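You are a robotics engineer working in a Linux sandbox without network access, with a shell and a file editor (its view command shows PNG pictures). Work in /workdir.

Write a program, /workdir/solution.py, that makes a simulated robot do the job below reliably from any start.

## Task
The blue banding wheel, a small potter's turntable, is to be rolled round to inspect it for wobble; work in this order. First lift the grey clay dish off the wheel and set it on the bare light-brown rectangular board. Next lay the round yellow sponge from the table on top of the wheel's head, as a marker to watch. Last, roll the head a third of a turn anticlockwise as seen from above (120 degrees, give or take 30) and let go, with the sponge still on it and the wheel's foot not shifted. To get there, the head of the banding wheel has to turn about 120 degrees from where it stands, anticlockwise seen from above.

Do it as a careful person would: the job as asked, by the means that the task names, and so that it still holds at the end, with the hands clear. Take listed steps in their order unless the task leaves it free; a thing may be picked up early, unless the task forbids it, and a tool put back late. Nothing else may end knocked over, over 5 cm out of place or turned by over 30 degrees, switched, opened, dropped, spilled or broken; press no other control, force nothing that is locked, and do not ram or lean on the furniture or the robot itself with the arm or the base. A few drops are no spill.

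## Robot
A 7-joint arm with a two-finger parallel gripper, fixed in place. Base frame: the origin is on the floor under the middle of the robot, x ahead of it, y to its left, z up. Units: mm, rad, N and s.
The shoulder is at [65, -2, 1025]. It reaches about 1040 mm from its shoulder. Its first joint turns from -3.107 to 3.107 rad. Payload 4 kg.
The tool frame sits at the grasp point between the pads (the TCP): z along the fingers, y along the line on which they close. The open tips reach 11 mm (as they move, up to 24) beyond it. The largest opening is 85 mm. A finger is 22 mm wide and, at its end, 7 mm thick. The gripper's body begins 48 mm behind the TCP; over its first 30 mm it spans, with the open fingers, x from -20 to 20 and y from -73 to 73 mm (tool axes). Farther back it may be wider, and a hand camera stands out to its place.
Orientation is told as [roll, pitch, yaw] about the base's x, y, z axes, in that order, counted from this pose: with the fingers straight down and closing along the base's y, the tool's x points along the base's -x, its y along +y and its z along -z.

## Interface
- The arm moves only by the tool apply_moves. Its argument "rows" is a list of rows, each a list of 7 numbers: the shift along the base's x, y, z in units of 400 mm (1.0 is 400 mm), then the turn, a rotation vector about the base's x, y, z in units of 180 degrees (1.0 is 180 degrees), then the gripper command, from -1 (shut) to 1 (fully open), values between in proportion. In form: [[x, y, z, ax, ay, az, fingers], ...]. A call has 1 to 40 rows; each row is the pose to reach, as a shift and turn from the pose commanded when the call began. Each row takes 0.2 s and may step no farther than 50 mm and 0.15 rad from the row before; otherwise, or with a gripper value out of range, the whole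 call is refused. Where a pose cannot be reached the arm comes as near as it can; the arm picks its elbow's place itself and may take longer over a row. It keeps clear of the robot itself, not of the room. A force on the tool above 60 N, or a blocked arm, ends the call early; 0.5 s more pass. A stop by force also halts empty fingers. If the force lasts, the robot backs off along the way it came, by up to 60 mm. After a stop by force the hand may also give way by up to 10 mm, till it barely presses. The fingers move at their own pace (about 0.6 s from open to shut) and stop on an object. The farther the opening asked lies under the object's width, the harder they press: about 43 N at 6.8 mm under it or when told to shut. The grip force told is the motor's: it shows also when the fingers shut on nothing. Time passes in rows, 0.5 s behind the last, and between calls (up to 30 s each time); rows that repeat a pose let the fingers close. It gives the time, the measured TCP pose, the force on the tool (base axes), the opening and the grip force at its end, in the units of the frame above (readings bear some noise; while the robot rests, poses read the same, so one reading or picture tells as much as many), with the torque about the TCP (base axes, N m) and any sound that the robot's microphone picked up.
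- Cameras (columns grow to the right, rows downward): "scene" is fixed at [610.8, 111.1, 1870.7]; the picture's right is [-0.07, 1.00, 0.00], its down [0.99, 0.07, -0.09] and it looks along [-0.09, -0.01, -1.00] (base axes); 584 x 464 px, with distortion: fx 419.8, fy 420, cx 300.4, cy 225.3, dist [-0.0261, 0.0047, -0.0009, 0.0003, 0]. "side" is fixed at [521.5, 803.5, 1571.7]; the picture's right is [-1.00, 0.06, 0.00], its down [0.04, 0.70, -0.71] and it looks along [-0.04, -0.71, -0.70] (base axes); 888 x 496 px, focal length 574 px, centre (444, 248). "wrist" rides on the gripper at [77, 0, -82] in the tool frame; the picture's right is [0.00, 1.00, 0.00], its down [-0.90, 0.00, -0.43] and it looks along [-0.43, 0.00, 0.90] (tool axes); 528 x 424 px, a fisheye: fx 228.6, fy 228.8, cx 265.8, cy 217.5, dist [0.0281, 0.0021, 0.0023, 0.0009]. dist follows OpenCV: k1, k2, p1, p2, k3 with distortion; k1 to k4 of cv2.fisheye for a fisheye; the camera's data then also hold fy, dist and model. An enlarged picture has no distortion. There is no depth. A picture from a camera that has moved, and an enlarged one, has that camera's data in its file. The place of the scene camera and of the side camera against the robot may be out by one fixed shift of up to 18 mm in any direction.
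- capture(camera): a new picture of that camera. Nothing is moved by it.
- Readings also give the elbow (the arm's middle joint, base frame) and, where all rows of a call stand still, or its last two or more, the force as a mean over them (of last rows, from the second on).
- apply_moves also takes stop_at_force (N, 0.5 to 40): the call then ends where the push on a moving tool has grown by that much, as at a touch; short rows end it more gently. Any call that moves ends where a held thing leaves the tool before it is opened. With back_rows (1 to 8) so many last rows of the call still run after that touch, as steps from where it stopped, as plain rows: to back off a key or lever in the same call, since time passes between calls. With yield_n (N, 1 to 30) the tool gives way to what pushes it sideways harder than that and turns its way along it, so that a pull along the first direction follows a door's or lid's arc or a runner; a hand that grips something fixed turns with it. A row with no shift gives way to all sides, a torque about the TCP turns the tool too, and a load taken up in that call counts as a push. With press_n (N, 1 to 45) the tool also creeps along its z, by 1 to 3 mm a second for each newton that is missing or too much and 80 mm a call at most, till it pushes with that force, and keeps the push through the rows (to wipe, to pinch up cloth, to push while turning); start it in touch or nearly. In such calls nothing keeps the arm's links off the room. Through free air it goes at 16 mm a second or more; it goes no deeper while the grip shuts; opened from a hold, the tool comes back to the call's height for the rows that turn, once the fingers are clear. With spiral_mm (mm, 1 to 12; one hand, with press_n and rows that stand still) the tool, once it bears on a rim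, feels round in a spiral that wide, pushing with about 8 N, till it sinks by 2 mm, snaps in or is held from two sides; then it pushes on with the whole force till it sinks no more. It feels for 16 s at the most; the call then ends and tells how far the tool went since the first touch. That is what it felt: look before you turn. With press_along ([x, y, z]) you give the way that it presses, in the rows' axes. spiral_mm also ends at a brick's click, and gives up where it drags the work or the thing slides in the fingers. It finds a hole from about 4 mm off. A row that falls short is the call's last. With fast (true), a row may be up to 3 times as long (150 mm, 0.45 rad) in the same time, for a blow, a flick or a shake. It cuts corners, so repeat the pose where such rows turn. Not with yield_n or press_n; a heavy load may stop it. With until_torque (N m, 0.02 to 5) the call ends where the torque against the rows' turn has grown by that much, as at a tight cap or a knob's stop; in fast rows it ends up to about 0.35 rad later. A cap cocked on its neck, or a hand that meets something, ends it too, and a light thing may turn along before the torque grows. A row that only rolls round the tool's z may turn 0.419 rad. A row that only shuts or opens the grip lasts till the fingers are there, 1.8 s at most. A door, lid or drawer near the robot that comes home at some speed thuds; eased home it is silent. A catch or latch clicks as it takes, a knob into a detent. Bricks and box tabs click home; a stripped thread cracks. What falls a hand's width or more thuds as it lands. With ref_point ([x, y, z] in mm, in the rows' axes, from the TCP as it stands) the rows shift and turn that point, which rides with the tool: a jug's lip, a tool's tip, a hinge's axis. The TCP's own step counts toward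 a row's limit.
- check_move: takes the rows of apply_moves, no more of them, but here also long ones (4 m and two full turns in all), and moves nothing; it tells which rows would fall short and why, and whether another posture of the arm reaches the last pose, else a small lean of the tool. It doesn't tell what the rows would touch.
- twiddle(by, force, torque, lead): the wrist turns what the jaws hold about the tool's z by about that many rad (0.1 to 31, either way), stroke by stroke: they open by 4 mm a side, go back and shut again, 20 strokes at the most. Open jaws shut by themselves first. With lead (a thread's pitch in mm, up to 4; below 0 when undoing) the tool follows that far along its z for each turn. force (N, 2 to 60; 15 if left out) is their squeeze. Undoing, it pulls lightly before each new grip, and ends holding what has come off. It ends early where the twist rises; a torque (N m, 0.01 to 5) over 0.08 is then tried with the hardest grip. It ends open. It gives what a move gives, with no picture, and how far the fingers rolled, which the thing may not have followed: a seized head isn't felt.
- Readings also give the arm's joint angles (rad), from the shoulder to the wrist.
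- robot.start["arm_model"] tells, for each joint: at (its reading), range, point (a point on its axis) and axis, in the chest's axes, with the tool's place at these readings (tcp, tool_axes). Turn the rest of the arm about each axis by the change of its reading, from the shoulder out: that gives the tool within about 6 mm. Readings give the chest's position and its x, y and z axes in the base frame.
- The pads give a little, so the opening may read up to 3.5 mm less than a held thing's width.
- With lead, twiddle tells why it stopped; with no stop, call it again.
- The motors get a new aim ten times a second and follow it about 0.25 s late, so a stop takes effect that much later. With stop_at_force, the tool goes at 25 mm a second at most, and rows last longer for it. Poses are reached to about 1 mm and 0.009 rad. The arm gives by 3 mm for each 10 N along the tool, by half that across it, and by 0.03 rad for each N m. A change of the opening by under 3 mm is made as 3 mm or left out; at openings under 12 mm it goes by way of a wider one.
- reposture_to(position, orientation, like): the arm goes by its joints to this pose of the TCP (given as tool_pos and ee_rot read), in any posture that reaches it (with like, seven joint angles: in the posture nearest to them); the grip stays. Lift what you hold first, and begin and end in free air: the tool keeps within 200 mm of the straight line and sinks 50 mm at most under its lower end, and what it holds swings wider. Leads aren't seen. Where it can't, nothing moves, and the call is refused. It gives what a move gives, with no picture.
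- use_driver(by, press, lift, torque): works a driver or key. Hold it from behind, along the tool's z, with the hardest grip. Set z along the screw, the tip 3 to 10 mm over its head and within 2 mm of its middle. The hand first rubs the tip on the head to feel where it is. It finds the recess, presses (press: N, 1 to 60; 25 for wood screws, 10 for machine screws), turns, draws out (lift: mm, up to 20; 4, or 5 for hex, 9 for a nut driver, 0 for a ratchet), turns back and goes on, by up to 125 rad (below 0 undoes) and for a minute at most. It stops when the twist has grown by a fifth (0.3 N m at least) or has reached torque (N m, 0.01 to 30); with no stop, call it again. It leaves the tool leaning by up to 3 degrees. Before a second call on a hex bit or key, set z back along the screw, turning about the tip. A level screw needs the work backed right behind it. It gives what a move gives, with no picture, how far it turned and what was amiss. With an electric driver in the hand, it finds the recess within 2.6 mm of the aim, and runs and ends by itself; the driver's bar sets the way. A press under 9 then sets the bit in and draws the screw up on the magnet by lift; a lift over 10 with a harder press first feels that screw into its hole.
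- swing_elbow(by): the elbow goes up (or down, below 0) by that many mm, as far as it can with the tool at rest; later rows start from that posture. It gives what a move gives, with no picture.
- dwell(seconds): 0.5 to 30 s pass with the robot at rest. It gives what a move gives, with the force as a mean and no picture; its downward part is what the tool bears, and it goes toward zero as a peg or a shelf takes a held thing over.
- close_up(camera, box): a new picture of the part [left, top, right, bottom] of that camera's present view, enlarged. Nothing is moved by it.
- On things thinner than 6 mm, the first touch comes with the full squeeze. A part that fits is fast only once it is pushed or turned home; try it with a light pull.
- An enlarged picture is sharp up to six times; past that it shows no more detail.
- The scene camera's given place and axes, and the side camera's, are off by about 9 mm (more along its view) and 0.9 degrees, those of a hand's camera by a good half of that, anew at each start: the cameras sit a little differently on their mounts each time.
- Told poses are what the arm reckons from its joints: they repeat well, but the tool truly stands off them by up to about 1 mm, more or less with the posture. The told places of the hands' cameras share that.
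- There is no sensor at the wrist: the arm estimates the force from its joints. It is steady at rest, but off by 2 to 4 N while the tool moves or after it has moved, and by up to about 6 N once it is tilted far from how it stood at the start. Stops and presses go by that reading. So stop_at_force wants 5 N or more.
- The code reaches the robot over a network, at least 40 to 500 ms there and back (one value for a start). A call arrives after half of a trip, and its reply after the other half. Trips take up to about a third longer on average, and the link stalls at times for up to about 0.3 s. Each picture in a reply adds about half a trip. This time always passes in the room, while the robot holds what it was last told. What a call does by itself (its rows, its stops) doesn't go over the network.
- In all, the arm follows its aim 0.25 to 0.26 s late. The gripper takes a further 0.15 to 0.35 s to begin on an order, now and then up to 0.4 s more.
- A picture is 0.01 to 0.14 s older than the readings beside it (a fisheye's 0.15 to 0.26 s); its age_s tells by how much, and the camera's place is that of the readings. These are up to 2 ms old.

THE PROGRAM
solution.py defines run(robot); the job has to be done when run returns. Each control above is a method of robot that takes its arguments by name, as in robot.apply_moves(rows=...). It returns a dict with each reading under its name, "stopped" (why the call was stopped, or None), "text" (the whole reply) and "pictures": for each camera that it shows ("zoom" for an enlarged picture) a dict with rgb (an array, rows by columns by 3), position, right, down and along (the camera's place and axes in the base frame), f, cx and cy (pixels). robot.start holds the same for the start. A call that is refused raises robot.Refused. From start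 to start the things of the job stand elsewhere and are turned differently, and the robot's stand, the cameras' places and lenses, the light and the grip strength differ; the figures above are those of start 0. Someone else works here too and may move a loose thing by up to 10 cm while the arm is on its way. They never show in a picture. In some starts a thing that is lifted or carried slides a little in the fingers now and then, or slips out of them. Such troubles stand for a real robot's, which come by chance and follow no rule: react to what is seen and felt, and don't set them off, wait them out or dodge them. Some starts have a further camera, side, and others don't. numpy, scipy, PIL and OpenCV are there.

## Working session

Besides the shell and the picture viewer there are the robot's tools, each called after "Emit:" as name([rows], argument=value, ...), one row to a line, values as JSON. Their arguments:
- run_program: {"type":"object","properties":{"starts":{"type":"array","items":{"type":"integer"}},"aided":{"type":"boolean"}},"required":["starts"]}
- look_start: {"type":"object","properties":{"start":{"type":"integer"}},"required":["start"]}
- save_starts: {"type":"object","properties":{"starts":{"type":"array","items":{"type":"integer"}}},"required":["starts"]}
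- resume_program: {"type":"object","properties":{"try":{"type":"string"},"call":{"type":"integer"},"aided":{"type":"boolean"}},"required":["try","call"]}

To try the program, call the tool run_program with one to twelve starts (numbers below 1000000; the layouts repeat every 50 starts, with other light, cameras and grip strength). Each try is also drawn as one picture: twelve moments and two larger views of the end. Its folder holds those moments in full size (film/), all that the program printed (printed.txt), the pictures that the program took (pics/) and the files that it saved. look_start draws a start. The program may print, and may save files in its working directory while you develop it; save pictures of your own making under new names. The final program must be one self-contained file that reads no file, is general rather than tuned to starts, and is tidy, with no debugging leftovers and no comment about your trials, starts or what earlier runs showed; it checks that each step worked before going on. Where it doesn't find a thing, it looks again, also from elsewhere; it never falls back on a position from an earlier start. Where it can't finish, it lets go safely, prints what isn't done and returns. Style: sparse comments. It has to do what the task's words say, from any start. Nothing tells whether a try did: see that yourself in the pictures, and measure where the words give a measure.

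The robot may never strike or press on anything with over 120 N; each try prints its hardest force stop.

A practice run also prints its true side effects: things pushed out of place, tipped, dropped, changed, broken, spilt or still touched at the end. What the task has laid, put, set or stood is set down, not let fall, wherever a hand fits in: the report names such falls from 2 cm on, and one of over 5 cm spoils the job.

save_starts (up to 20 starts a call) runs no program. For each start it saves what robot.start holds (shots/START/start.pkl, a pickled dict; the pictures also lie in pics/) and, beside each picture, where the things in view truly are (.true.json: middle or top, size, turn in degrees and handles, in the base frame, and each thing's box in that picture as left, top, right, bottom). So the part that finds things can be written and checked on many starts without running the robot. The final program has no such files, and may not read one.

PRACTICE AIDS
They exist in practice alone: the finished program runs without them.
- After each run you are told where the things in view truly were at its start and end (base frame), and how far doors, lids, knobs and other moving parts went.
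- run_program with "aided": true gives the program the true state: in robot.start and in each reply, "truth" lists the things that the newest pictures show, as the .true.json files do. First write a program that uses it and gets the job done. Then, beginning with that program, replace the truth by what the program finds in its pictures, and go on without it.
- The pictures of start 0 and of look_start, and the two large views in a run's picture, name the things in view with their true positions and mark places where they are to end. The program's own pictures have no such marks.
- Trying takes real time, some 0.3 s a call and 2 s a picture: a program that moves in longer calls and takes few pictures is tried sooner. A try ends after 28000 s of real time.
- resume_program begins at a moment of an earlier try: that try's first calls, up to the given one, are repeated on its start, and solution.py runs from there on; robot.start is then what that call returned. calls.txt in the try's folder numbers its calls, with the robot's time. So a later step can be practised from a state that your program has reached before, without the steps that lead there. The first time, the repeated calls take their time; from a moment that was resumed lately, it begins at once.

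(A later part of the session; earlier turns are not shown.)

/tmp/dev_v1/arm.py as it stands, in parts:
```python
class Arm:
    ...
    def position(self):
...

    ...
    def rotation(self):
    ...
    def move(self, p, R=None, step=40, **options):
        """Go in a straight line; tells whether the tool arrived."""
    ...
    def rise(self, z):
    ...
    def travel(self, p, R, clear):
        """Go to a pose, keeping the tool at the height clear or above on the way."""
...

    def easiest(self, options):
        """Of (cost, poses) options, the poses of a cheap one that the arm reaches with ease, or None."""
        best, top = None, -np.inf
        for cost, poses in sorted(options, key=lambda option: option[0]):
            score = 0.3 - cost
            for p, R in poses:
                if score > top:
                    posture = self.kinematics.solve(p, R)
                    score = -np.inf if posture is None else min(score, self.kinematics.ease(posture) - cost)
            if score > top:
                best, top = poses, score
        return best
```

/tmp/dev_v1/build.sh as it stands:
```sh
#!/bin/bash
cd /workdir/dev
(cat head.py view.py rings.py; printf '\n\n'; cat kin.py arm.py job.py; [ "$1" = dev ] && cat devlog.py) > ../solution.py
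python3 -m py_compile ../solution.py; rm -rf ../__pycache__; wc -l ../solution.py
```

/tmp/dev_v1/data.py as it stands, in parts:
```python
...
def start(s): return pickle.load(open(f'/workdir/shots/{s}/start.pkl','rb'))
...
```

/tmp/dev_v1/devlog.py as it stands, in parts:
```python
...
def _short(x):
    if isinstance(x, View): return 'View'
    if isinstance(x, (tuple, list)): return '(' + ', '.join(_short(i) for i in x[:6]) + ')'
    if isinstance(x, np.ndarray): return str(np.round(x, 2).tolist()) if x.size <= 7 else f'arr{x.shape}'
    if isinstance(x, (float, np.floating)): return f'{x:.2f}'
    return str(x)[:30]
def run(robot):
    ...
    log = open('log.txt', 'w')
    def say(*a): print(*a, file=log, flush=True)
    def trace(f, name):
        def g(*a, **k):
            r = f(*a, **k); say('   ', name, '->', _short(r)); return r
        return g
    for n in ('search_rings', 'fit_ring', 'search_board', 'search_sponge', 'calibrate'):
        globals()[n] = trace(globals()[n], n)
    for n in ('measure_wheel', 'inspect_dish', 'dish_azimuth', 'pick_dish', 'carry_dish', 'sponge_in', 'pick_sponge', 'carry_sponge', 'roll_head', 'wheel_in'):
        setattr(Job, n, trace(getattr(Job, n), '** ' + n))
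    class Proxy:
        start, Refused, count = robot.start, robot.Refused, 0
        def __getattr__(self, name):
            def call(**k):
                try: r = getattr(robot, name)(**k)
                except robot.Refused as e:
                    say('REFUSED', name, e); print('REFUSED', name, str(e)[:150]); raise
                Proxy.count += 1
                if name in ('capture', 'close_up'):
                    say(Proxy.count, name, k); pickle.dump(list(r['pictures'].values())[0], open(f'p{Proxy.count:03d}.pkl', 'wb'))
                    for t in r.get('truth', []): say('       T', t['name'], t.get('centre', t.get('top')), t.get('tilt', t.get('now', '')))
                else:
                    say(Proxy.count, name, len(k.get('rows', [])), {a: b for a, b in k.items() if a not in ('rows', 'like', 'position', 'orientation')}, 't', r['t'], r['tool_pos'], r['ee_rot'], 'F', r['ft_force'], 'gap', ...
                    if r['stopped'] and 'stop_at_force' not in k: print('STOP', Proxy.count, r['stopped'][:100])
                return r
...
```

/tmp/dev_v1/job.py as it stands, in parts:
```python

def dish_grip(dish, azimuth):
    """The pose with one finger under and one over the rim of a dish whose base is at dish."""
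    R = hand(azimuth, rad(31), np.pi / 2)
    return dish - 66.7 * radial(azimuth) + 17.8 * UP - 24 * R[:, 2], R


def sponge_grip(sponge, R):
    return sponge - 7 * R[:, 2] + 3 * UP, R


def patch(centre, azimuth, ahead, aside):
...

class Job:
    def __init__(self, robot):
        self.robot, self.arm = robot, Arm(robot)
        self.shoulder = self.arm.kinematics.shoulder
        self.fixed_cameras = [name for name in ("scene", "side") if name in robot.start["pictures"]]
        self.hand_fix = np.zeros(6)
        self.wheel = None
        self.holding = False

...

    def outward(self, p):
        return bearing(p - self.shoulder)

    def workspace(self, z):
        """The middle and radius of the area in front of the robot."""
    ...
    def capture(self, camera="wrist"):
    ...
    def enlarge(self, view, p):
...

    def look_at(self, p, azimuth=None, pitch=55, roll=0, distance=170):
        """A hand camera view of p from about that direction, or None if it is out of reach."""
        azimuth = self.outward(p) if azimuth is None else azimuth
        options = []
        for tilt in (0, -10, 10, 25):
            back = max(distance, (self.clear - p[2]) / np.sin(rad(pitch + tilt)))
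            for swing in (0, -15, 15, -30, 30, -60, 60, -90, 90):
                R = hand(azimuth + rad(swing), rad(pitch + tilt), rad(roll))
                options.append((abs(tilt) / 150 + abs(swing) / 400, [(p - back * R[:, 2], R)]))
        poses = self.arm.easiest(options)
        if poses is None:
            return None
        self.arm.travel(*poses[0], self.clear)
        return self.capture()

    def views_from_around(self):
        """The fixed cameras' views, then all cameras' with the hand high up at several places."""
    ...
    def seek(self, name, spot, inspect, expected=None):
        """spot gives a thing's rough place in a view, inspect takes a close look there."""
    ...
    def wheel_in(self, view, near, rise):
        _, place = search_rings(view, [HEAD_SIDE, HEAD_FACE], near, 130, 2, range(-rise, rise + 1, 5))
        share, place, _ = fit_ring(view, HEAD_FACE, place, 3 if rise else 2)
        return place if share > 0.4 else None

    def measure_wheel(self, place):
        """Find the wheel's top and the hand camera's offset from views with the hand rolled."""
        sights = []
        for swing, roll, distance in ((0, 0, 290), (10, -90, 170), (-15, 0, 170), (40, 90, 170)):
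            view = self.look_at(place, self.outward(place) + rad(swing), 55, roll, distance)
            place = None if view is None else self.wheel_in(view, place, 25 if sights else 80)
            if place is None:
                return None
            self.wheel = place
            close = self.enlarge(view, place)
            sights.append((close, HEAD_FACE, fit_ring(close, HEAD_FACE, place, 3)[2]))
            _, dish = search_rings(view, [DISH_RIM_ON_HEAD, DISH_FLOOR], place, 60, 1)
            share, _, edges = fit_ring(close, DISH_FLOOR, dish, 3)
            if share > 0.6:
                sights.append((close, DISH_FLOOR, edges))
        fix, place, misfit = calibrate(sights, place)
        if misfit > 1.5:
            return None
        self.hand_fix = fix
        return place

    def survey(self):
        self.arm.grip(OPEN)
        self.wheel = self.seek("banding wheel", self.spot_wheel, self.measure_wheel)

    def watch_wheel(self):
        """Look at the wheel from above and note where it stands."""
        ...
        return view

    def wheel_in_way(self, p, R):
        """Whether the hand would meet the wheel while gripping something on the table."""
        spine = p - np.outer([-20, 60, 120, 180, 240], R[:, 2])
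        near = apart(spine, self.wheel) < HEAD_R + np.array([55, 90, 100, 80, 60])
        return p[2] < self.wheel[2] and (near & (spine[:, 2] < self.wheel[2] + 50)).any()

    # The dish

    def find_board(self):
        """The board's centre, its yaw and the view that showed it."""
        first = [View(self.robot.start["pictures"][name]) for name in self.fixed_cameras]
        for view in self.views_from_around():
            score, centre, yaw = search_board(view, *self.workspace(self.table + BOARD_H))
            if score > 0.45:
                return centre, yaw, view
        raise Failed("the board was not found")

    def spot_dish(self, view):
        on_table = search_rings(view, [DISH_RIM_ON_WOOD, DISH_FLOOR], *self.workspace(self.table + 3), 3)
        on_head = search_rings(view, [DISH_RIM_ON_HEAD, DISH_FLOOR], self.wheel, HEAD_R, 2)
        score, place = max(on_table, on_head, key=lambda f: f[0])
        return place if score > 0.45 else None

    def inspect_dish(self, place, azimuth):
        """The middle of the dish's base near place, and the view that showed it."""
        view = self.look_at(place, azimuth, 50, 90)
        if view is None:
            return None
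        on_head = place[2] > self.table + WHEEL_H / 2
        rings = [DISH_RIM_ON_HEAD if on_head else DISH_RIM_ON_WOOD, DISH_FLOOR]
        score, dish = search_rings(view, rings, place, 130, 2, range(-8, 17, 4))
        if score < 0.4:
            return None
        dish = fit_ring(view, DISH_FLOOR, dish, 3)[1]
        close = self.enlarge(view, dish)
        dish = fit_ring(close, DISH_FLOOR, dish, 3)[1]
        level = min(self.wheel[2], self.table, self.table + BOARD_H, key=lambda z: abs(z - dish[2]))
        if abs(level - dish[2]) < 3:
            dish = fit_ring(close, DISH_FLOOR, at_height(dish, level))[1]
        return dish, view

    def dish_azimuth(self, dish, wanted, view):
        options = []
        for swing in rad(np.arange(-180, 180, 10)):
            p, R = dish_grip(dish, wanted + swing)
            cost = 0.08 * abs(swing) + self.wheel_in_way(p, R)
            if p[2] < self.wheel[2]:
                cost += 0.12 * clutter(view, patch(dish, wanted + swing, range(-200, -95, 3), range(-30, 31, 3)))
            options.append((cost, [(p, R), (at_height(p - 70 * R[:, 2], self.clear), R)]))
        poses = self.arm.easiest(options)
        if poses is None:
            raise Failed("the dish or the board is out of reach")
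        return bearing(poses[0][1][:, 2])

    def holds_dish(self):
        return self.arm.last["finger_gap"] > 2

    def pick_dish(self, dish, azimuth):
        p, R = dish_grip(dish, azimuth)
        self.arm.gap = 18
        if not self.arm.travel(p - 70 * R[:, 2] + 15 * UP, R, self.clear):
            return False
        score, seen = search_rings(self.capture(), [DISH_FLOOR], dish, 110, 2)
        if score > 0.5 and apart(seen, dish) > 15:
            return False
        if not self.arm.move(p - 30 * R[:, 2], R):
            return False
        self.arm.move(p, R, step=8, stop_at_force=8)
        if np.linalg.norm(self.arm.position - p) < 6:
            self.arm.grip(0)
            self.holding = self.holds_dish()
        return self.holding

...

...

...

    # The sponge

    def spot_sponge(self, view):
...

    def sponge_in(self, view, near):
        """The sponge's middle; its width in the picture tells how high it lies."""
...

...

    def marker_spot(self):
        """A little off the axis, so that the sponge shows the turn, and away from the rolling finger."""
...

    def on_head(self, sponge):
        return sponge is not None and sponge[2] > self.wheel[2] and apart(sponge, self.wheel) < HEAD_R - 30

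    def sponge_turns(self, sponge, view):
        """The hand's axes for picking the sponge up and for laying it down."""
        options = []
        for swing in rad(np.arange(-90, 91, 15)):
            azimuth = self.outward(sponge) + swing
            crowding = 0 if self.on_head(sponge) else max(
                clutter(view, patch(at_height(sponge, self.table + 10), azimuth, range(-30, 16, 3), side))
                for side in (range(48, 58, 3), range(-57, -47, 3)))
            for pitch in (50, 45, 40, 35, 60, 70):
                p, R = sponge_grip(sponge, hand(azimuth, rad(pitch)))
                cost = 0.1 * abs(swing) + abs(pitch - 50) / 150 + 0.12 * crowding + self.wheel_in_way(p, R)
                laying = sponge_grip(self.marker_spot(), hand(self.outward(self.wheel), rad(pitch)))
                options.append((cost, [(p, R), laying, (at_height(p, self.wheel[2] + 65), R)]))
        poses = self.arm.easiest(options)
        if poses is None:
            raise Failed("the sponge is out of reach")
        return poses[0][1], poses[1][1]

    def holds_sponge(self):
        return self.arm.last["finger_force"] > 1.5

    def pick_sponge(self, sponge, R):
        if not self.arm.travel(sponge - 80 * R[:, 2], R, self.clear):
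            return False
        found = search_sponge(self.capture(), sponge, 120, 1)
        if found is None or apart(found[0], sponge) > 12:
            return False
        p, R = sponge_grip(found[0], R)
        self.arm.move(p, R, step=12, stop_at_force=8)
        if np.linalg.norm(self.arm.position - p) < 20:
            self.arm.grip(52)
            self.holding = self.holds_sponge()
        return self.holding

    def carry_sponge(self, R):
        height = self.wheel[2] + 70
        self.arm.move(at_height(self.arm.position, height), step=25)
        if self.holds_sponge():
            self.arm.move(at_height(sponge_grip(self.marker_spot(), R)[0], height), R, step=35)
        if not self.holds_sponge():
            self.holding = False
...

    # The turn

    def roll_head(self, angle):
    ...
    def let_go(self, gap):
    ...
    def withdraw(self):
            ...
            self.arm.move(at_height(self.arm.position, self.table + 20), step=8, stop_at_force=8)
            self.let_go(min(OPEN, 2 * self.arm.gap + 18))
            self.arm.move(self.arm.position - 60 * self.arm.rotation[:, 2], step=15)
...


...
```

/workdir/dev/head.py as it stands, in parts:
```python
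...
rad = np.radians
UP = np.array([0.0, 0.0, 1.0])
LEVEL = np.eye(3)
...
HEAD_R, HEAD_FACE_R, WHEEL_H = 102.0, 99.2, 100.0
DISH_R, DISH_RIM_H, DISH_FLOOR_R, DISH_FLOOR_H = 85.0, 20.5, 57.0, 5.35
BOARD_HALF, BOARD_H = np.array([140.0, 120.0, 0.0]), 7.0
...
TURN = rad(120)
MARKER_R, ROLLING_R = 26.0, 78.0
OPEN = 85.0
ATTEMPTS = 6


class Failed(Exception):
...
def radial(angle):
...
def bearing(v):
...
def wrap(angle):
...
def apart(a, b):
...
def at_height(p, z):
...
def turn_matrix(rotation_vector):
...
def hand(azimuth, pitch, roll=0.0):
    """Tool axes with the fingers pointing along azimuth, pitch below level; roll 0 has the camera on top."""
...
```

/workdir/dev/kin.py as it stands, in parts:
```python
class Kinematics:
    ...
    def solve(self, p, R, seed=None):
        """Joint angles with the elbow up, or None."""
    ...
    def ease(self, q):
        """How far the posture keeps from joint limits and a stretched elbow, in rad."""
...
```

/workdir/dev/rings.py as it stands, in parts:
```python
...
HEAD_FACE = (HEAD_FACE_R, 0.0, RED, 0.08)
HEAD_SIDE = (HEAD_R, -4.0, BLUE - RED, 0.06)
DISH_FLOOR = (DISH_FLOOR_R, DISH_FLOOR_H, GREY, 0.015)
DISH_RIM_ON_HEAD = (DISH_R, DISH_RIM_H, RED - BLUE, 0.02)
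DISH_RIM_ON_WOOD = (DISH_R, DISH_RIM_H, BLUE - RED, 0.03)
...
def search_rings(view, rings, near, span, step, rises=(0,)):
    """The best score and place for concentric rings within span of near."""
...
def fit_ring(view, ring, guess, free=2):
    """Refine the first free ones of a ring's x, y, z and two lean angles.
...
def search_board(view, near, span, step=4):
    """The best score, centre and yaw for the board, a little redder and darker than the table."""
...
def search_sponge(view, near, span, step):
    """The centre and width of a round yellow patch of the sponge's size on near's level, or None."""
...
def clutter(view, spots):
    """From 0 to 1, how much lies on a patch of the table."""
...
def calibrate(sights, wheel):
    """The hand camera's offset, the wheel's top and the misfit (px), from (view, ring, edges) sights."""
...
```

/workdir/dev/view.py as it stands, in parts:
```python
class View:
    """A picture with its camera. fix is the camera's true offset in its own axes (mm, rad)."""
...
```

```bash
cd /workdir/dev; python3 - <<'E'
def sub(path, old, new):
    s=open(path).read()
    assert s.count(old)==1, (path, old, s.count(old))
    open(path,'w').write(s.replace(old,new))
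def between(path, a, b, new):
    s=open(path).read()
    i=s.index(a); j=s.index(b,i)
    open(path,'w').write(s[:i]+new+s[j:])

between('arm.py','    def easiest','            if score > top:\n                best','''    def easiest(self, options):
        """Of (cost, poses) options, the poses of a cheap one that the arm passes with ease, or None."""
        best, top = None, -np.inf
        for cost, poses in sorted(options, key=lambda option: option[0]):
            score, posture = 0.3 - cost, None
            for p, R in poses:
                if score > top:
                    posture = self.kinematics.solve(p, R, posture)
                    score = -np.inf if posture is None else min(score, self.kinematics.ease(posture) - cost)
''')
sub('head.py','MARKER_R, ROLLING_R = 26.0, 78.0\nOPEN = 85.0\n','MARKER_R, ROLLING_R = 26.0, 78.0\nDISH_LIFT = 52.0\nOPEN, RIM_GAP, SPONGE_GAP = 85.0, 18.0, 52.0\n')

between('job.py','def dish_grip','def sponge_grip','''def dish_grip(dish, azimuth, lean=LEVEL):
    """The pose with one finger under and one over the rim of a dish whose base is at dish."""
    R = hand(azimuth, rad(31), np.pi / 2)
    return dish + lean @ (17.8 * UP - 66.7 * radial(azimuth) - 24 * R[:, 2]), lean @ R


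''')
sub('job.py','''class Job:''','''class Board(namedtuple("Board", "centre yaw view")):
    def covers(self, p, margin):
        offset = (p - self.centre) @ turn_matrix(self.yaw * UP)
        return (np.abs(offset[:2]) < BOARD_HALF[:2] + margin).all()


class Job:''')
sub('job.py','''        share, place, _ = fit_ring(view, HEAD_FACE, place, 3 if rise else 2)
        return place if share > 0.4 else None
''','''        face = fit_ring(view, HEAD_FACE, place, 3 if rise else 2)
        return face.centre if face.share > 0.4 else None
''')
between('job.py','    def measure_wheel','    def survey','''    def measure_wheel(self, place):
        """Find the wheel's top and the hand camera's offset from views with the hand rolled."""
        sights = []
        for swing, roll, distance in ((0, 0, 290), (10, -90, 170), (-15, 0, 170), (40, 90, 170)):
            view = self.look_at(place, rad(swing), 55, roll, distance)
            self.wheel = place = None if view is None else self.wheel_in(view, place, 25 if sights else 80)
            if place is None:
                return None
            close = self.enlarge(view, place)
            sights.append((close, HEAD_FACE, fit_ring(close, HEAD_FACE, place, 3).edges))
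            _, dish = search_rings(view, [DISH_RIM_ON_HEAD, DISH_FLOOR], place, 60, 1)
            floor = fit_ring(close, DISH_FLOOR, dish, 3)
            if floor.share > 0.6:
                sights.append((close, DISH_FLOOR, floor.edges))
        fix, place, misfit = calibrate(sights, place)
        self.hand_fix, self.wheel = (fix, place) if misfit < 1.5 else (self.hand_fix, None)
        return self.wheel

''')
between('job.py','    def look_at','        poses = self.arm.easiest(options)\n        if poses is None:\n            return None','''    def look_at(self, p, swing=0, pitch=55, roll=0, distance=170):
        """A hand camera view of p from about that direction, or None if it is out of reach."""
        options = []
        for tilt in (0, -10, 10, 25):
            back = max(distance, (self.clear - p[2]) / np.sin(rad(pitch + tilt)))
            for aside in (0, -15, 15, -30, 30, -60, 60, -90, 90):
                R = hand(self.outward(p) + swing + rad(aside), rad(pitch + tilt), rad(roll))
                options.append((abs(tilt) / 150 + abs(aside) / 400, [(p - back * R[:, 2], R)]))
''')
sub('job.py','''    def outward(self, p):''','''    def raised(self, p):
        return p[2] > self.table + WHEEL_H / 2

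    def outward(self, p):''')

between('job.py','    # The dish\n','    # The sponge\n','''    # The dish

    def board_in(self, views, near, span):
        for view in views:
            score, centre, yaw = search_board(view, near, span)
            if score > 0.45:
                return Board(centre, yaw, view)
        return None

    def find_board(self):
        board = self.board_in(self.views_from_around(), *self.workspace(self.table + BOARD_H))
        if board is None:
            raise Failed("the board was not found")
        return board

    def spot_dish(self, view):
        on_table = search_rings(view, [DISH_RIM_ON_WOOD, DISH_FLOOR], *self.workspace(self.table + 3), 3)
        on_head = search_rings(view, [DISH_RIM_ON_HEAD, DISH_FLOOR], self.wheel, HEAD_R, 2)
        score, place = max(on_table, on_head, key=lambda f: f[0])
        return place if score > 0.4 else None

    def inspect_dish(self, place):
        """The middle of the dish's base near place, its lean and the view that showed it."""
        view = self.look_at(place, pitch=45)
        if view is None:
            return None
        rim = DISH_RIM_ON_HEAD if self.raised(place) else DISH_RIM_ON_WOOD
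        for rings in ([rim, DISH_FLOOR], [DISH_FLOOR]):
            floor = fit_ring(view, DISH_FLOOR, search_rings(view, rings, place, 130, 2, range(-4, 21, 4))[1], 5)
            if floor.share < 0.6:
                continue
            close = self.enlarge(view, floor.centre)
            floor = fit_ring(close, DISH_FLOOR, floor.centre, 5)
            level = min(self.wheel[2], self.table, self.table + BOARD_H, key=lambda z: abs(z - floor.centre[2]))
            if abs(level - floor.centre[2]) < 3 and floor.lean[2, 2] > np.cos(rad(1.5)):
                floor = fit_ring(close, DISH_FLOOR, at_height(floor.centre, level))
            if floor.share > 0.65:
                return floor.centre, floor.lean, view
        return None

    def hindrance(self, view, dish, azimuth):
        """A cost for what stands where the hand would grip the dish."""
        if self.raised(dish):
            return 0
        return (self.wheel_in_way(*dish_grip(dish, azimuth))
                + 0.12 * clutter(view, patch(dish, azimuth, range(-200, -95, 3), range(-30, 31, 3))))

    def setting_azimuth(self, board):
        options = []
        for swing in rad(np.arange(-180, 180, 10)):
            azimuth = bearing(self.wheel - board.centre) + swing
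            p, R = dish_grip(board.centre, azimuth)
            options.append((0.08 * abs(swing) + self.hindrance(board.view, board.centre, azimuth),
                            [(p, R), (at_height(p - 45 * R[:, 2], self.clear), R)]))
        poses = self.arm.easiest(options)
        if poses is None:
            raise Failed("the board is out of reach")
        return bearing(poses[0][1][:, 2])

    def dish_route(self, dish, lean, view, board):
        """Poses to approach, grip and carry the dish. It leaves the head straight back, so as not to turn it."""
        last = self.setting_azimuth(board)
        height = max(dish[2], board.centre[2]) + DISH_LIFT
        options = []
        for swing in rad(np.arange(-180, 180, 10)):
            azimuth = last + swing
            p, R = dish_grip(dish, azimuth, lean)
            cost = 0.04 * abs(swing) + self.hindrance(view, dish, azimuth)
            stops = [(dish, azimuth)]
            if self.raised(dish):
                cost += 0.06 * abs(wrap(azimuth - bearing(dish - board.centre)))
                stops.append((self.wheel - (HEAD_R + DISH_R + 10) * radial(azimuth), azimuth))
            stops += [((stops[-1][0] + board.centre) / 2, last + swing / 2), (board.centre, last)]
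            carrying = [dish_grip(at_height(place, height), heading) for place, heading in stops]
            lower_tip = p + 24 * R[:, 2] - 13 * UP
            cost += 0.5 * (lower_tip[2] < board.centre[2] + 1 and board.covers(lower_tip, 25))
            cost += any(self.wheel_in_way(*pose) for pose in carrying)
            approach = (at_height(p - 70 * R[:, 2], self.clear), R)
            options.append((cost, [approach, (p, R), *carrying, dish_grip(board.centre, last)]))
        poses = self.arm.easiest(options)
        if poses is None:
            raise Failed("the dish is out of reach")
        return poses[1], poses[2:-1], last

    def still_holding(self):
        self.holding = self.arm.last["finger_gap"] > 2 and self.arm.last["finger_force"] > 1.5
        return self.holding

    def pick_dish(self, dish, p, R):
        self.arm.grip(RIM_GAP)
        if not self.arm.travel(p - 70 * R[:, 2] + 15 * UP, R, self.clear):
            return False
        score, seen = search_rings(self.capture(), [DISH_FLOOR], dish, 110, 2)
        if score > 0.5 and apart(seen, dish) > 15:
            return False
        if not self.arm.move(p - 30 * R[:, 2], R, step=12, stop_at_force=10):
            return False
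        self.arm.move(p, R, step=8, stop_at_force=8)
        if np.linalg.norm(self.arm.position - p) > 6:
            return False
        self.arm.grip(0)
        return self.still_holding()

    def carry(self, poses, step):
        for p, R in poses:
            self.arm.move(p, R, step)
            if not self.still_holding():
                return False
        return True

    def set_dish_down(self, board, azimuth):
        """Look at the board again and lower the dish onto its middle; tells whether it was held till then."""
        board = self.board_in(map(self.capture, ["wrist"] + self.fixed_cameras), board.centre, 160) or board
        p, R = dish_grip(board.centre, azimuth)
        over = [(at_height(p, self.arm.position[2]), R)] * int(apart(p, self.arm.position) > 30)
        if self.carry(over + [(p + 28 * UP, R)], 20):
            self.arm.move(p - UP, R, step=4, stop_at_force=14)
        return self.still_holding()

    def leave_dish(self):
        self.let_go(RIM_GAP)
        self.arm.move(self.arm.position - 45 * self.arm.rotation[:, 2], step=12)
        self.arm.rise(self.clear)
        self.arm.grip(OPEN)

    def move_dish(self):
        expected, set_down = self.wheel, False
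        board = self.find_board()
        for attempt in range(ATTEMPTS + 1):
            dish, lean, view = self.seek("dish", self.spot_dish, self.inspect_dish, expected)
            if not self.raised(dish):
                board = self.board_in([view], board.centre, 160) or self.find_board()
                if set_down and board.covers(dish, 5 - DISH_R):
                    return
            if attempt < ATTEMPTS:
                grip, carrying, azimuth = self.dish_route(dish, lean, view, board)
                picked = self.pick_dish(dish, *grip)
                set_down = (picked and self.carry(carrying[:1], 15) and self.carry(carrying[1:], 30)
                            and self.set_dish_down(board, azimuth))
                expected = board.centre if set_down else None if picked else dish
                self.leave_dish()
        raise Failed("the dish could not be set on the board")

''')

between('job.py','    def sponge_turns','    # The turn\n','''    def sponge_turns(self, sponge, view):
        """The hand's axes for picking the sponge up and for laying it down."""
        options = []
        for swing in rad(np.arange(-90, 91, 15)):
            azimuth = self.outward(sponge) + swing
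            crowding = 0 if self.raised(sponge) else max(
                clutter(view, patch(at_height(sponge, self.table + 10), azimuth, range(-30, 16, 3), side))
                for side in (range(48, 58, 3), range(-57, -47, 3)))
            for pitch in (50, 45, 40, 35, 60, 70):
                p, R = sponge_grip(sponge, hand(azimuth, rad(pitch)))
                cost = 0.1 * abs(swing) + abs(pitch - 50) / 150 + 0.12 * crowding + self.wheel_in_way(p, R)
                laying = sponge_grip(self.marker_spot(), hand(self.outward(self.wheel), rad(pitch)))
                options.append((cost, [(at_height(sponge - 80 * R[:, 2], self.clear), R), (p, R),
                                       (at_height(p, self.wheel[2] + 70), R), laying]))
        poses = self.arm.easiest(options)
        if poses is None:
            raise Failed("the sponge is out of reach")
        return poses[0][1], poses[-1][1]

    def pick_sponge(self, sponge, R):
        if not self.arm.travel(sponge - 80 * R[:, 2], R, self.clear):
            return False
        found = search_sponge(self.capture(), sponge, 120, 1)
        if found is None or apart(found[0], sponge) > 12:
            return False
        p, R = sponge_grip(found[0], R)
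        self.arm.move(p, R, step=12, stop_at_force=8)
        if np.linalg.norm(self.arm.position - p) > 20:
            return False
        self.arm.grip(SPONGE_GAP)
        return self.still_holding()

    def lay_sponge(self, R):
        """Carry the held sponge to the head and lower it; tells whether it was held till then."""
        height = self.wheel[2] + 70
        over = at_height(sponge_grip(self.marker_spot(), R)[0], height)
        if not self.carry([(at_height(self.arm.position, height), None), (over, R)], 30):
            return False
        score, seen = search_rings(self.capture(), [HEAD_SIDE, HEAD_FACE], self.wheel, 130, 2)
        if score > 0.3 and apart(seen, self.wheel) > 15:
            self.wheel = seen
        self.arm.move(*sponge_grip(self.marker_spot(), R), step=8, stop_at_force=8)
        return self.still_holding()

    def move_sponge(self):
        expected = None
        for _ in range(ATTEMPTS):
            sponge, view = self.seek("sponge", self.spot_sponge, self.inspect_sponge, expected)
            picking, laying = self.sponge_turns(sponge, view)
            picked = self.pick_sponge(sponge, picking)
            laid = picked and self.lay_sponge(laying)
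            self.let_go(OPEN)
            self.arm.move(self.arm.position - 70 * self.arm.rotation[:, 2], step=20)
            expected = self.sponge_in(self.watch_wheel(), self.marker_spot()) if picked else sponge
            if laid and self.on_head(expected) and apart(expected, self.marker_spot()) < 16:
                return expected
        raise Failed("the sponge could not be laid on the wheel")

''')
sub('job.py','min(OPEN, 2 * self.arm.gap + 18)','min(OPEN, 2 * self.arm.gap + RIM_GAP)')
sub('job.py','sponge is not None and sponge[2] > self.wheel[2] and apart','sponge is not None and self.raised(sponge) and apart')
sub('devlog.py',"('measure_wheel', 'inspect_dish', 'dish_azimuth', 'pick_dish', 'carry_dish', 'sponge_in', 'pick_sponge', 'carry_sponge', 'roll_head', 'wheel_in')","('measure_wheel', 'inspect_dish', 'setting_azimuth', 'pick_dish', 'set_dish_down', 'sponge_in', 'pick_sponge', 'lay_sponge', 'roll_head', 'wheel_in')")
sub('devlog.py',"for t in r.get('truth', []): say(","for t in r.get('truth', []):\n                        if any(w in t['name'] for w in ('dish', 'board', 'sponge', 'wheel')): say(")
sub('devlog.py',"    if isinstance(x, (tuple, list))","    if isinstance(x, Ring): return _short((x.share, x.centre, np.degrees(Rot.from_matrix(x.lean).as_rotvec()[:2])))\n    if isinstance(x, (tuple, list))")
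E
./build.sh dev
cat > t15.py <<'E'
from lib import *
import time,json,glob
np.set_printoptions(precision=1,suppress=True)
class Rb: pass
def truth(s):
    seen={}
    for f in glob.glob(f'/workdir/shots/{s}/pics/*.true.json'):
        j=json.load(open(f))
        for t in (j if isinstance(j,list) else j['things']): seen.setdefault(t['name'],t)
    return seen
for s in range(20):
    r=Rb(); r.start=pickle.load(open(f'/workdir/shots/{s}/start.pkl','rb')); T=truth(s)
    job=Job(r); job.wheel=at_height(T['head of the banding wheel']['centre'],880.)
    view=View(r.start['pictures']['scene'])
    b=Board(at_height(T['spare board']['centre'],787.),0,view)
    t=time.time()
    grip,carry,last=job.dish_route(job.wheel,LEVEL,view,b)
    q=None; es=[]
    for p,R in [(at_height(grip[0]-70*grip[1][:,2],1000.),grip[1]),grip]+carry+[dish_grip(b.centre,last)]:
        q=job.arm.kinematics.solve(p,R,q); es.append(round(job.arm.kinematics.ease(q),2))
    print(s,job.wheel[:2],b.centre[:2],'ideal %.0f pick %.0f set %.0f'%tuple(np.degrees([bearing(job.wheel-b.centre),bearing(grip[1][:,2]),last])),np.array(es)*10,np.round(q,1),'%.1fs'%(time.time()-t))
E
python3 t15.py
```

```text
879 ../solution.py
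0 [700. 396.] [508.  63.] ideal 60 pick 60 set 60 [4.4 4.5 4.4 4.2 3.5 3.7 3.3] [-1.   0.9 -0.4  2.1 -1.1  0.8  1.3] 0.2s
1 [843. 365.] [416.  82.] ideal 34 pick 44 set 74 [4.5 4.6 4.6 4.4 3.2 3.7 3.4] [-1.   0.9 -0.3  2.1 -0.9  0.9  1.3] 0.3s
2 [810. 415.] [531. 303.] ideal 22 pick 12 set -8 [4.3 4.4 4.3 3.9 3.6 3.7 3.5] [ 1.2  0.9 -0.1  2.1 -1.5 -1.  -1.4] 0.3s
3 [799. 315.] [446.  73.] ideal 34 pick 44 set 94 [4.5 4.5 4.5 3.5 4.3 4.5 4.6] [-0.7  1.  -0.2  1.7 -0.6  1.3  1.1] 0.3s
4 [528. 415.] [341.  69.] ideal 62 pick 82 set 82 [4.3 4.4 4.2 4.3 4.  3.9 3.5] [-1.   0.9 -0.1  2.1 -0.7  1.1  1.4] 0.3s
5 [725. 315.] [442.  58.] ideal 42 pick 52 set 72 [4.4 4.4 4.4 3.4 3.7 4.4 4.4] [-1.   0.9 -0.3  2.  -0.8  0.9  1.2] 0.3s
6 [737. 415.] [401. 290.] ideal 20 pick 10 set -20 [4.3 4.4 4.4 3.  3.5 3.9 3.9] [ 1.4  0.9 -0.2  2.  -1.9 -1.2 -1.4] 0.4s
7 [669. 365.] [508. 128.] ideal 56 pick 66 set 66 [4.4 4.4 4.3 4.2 4.1 3.5 3.1] [-0.9  1.  -0.4  2.1 -1.2  0.7  1.3] 0.2s
8 [829. 265.] [443. -39.] ideal 38 pick 48 set 58 [4.4 4.4 4.4 4.2 4.2 4.4 4.4] [-1.3  0.9 -0.3  2.  -0.8  0.9  1.2] 0.3s
9 [525. 365.] [343. -84.] ideal 68 pick 78 set 68 [4.2 4.4 4.3 4.3 4.5 4.7 4.7] [-1.3  0.9 -0.1  1.9 -0.6  1.2  1.3] 0.2s
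10 [650. 390.] [419.   2.] ideal 59 pick 69 set 79 [4.4 4.4 4.3 4.2 4.3 4.6 4.6] [-1.   1.  -0.2  1.8 -0.7  1.2  1.2] 0.2s
11 [825. 365.] [484. 114.] ideal 36 pick 46 set 66 [4.5 4.6 4.5 4.4 3.5 3.4 3.2] [-1.3  1.2 -1.   2.2 -0.3  0.3  0.5] 0.4s
12 [700. 429.] [445. -58.] ideal 62 pick 62 set 62 [4.4 4.5 4.4 4.3 4.  4.4 4.5] [-1.2  1.  -0.3  1.9 -0.7  1.   1.1] 0.2s
13 [728. 315.] [370. 206.] ideal 17 pick -3 set -33 [4.2 4.3 4.2 3.4 3.7 3.8 3.8] [ 1.4  0.9 -0.2  2.  -2.1 -1.3 -1.5] 0.3s
14 [691. 365.] [424. -51.] ideal 57 pick 57 set 57 [4.4 4.4 4.4 3.4 3.  4.4 4.3] [-1.4  0.9 -0.3  2.  -0.8  0.9  1.2] 0.2s
15 [525. 365.] [343.  99.] ideal 56 pick 76 set 86 [4.2 4.1 4.3 3.9 3.7 3.8 3.4] [-0.9  0.9 -0.2  2.1 -0.7  1.   1.4] 0.3s
16 [631. 365.] [421. 100.] ideal 52 pick 72 set 82 [4.3 4.3 4.2 4.2 4.3 4.5 4.5] [-0.8  0.9 -0.2  2.  -0.9  1.   1.3] 0.3s
17 [756. 365.] [445. 124.] ideal 38 pick 58 set 78 [4.4 4.4 4.4 4.2 4.2 4.3 4. ] [-0.9  0.9 -0.4  2.1 -0.9  0.9  1.2] 0.4s
18 [795. 365.] [420. 144.] ideal 31 pick 51 set 81 [4.4 4.5 4.5 4.4 3.9 3.8 3.4] [-0.8  0.9 -0.3  2.1 -0.9  0.9  1.3] 0.3s
19 [881. 315.] [620. 196.] ideal 25 pick 35 set 55 [4.5 4.7 4.7 4.  3.5 3.7 3.5] [-0.9  1.3 -1.   2.1  0.7 -0.2 -0.8] 0.2s
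```

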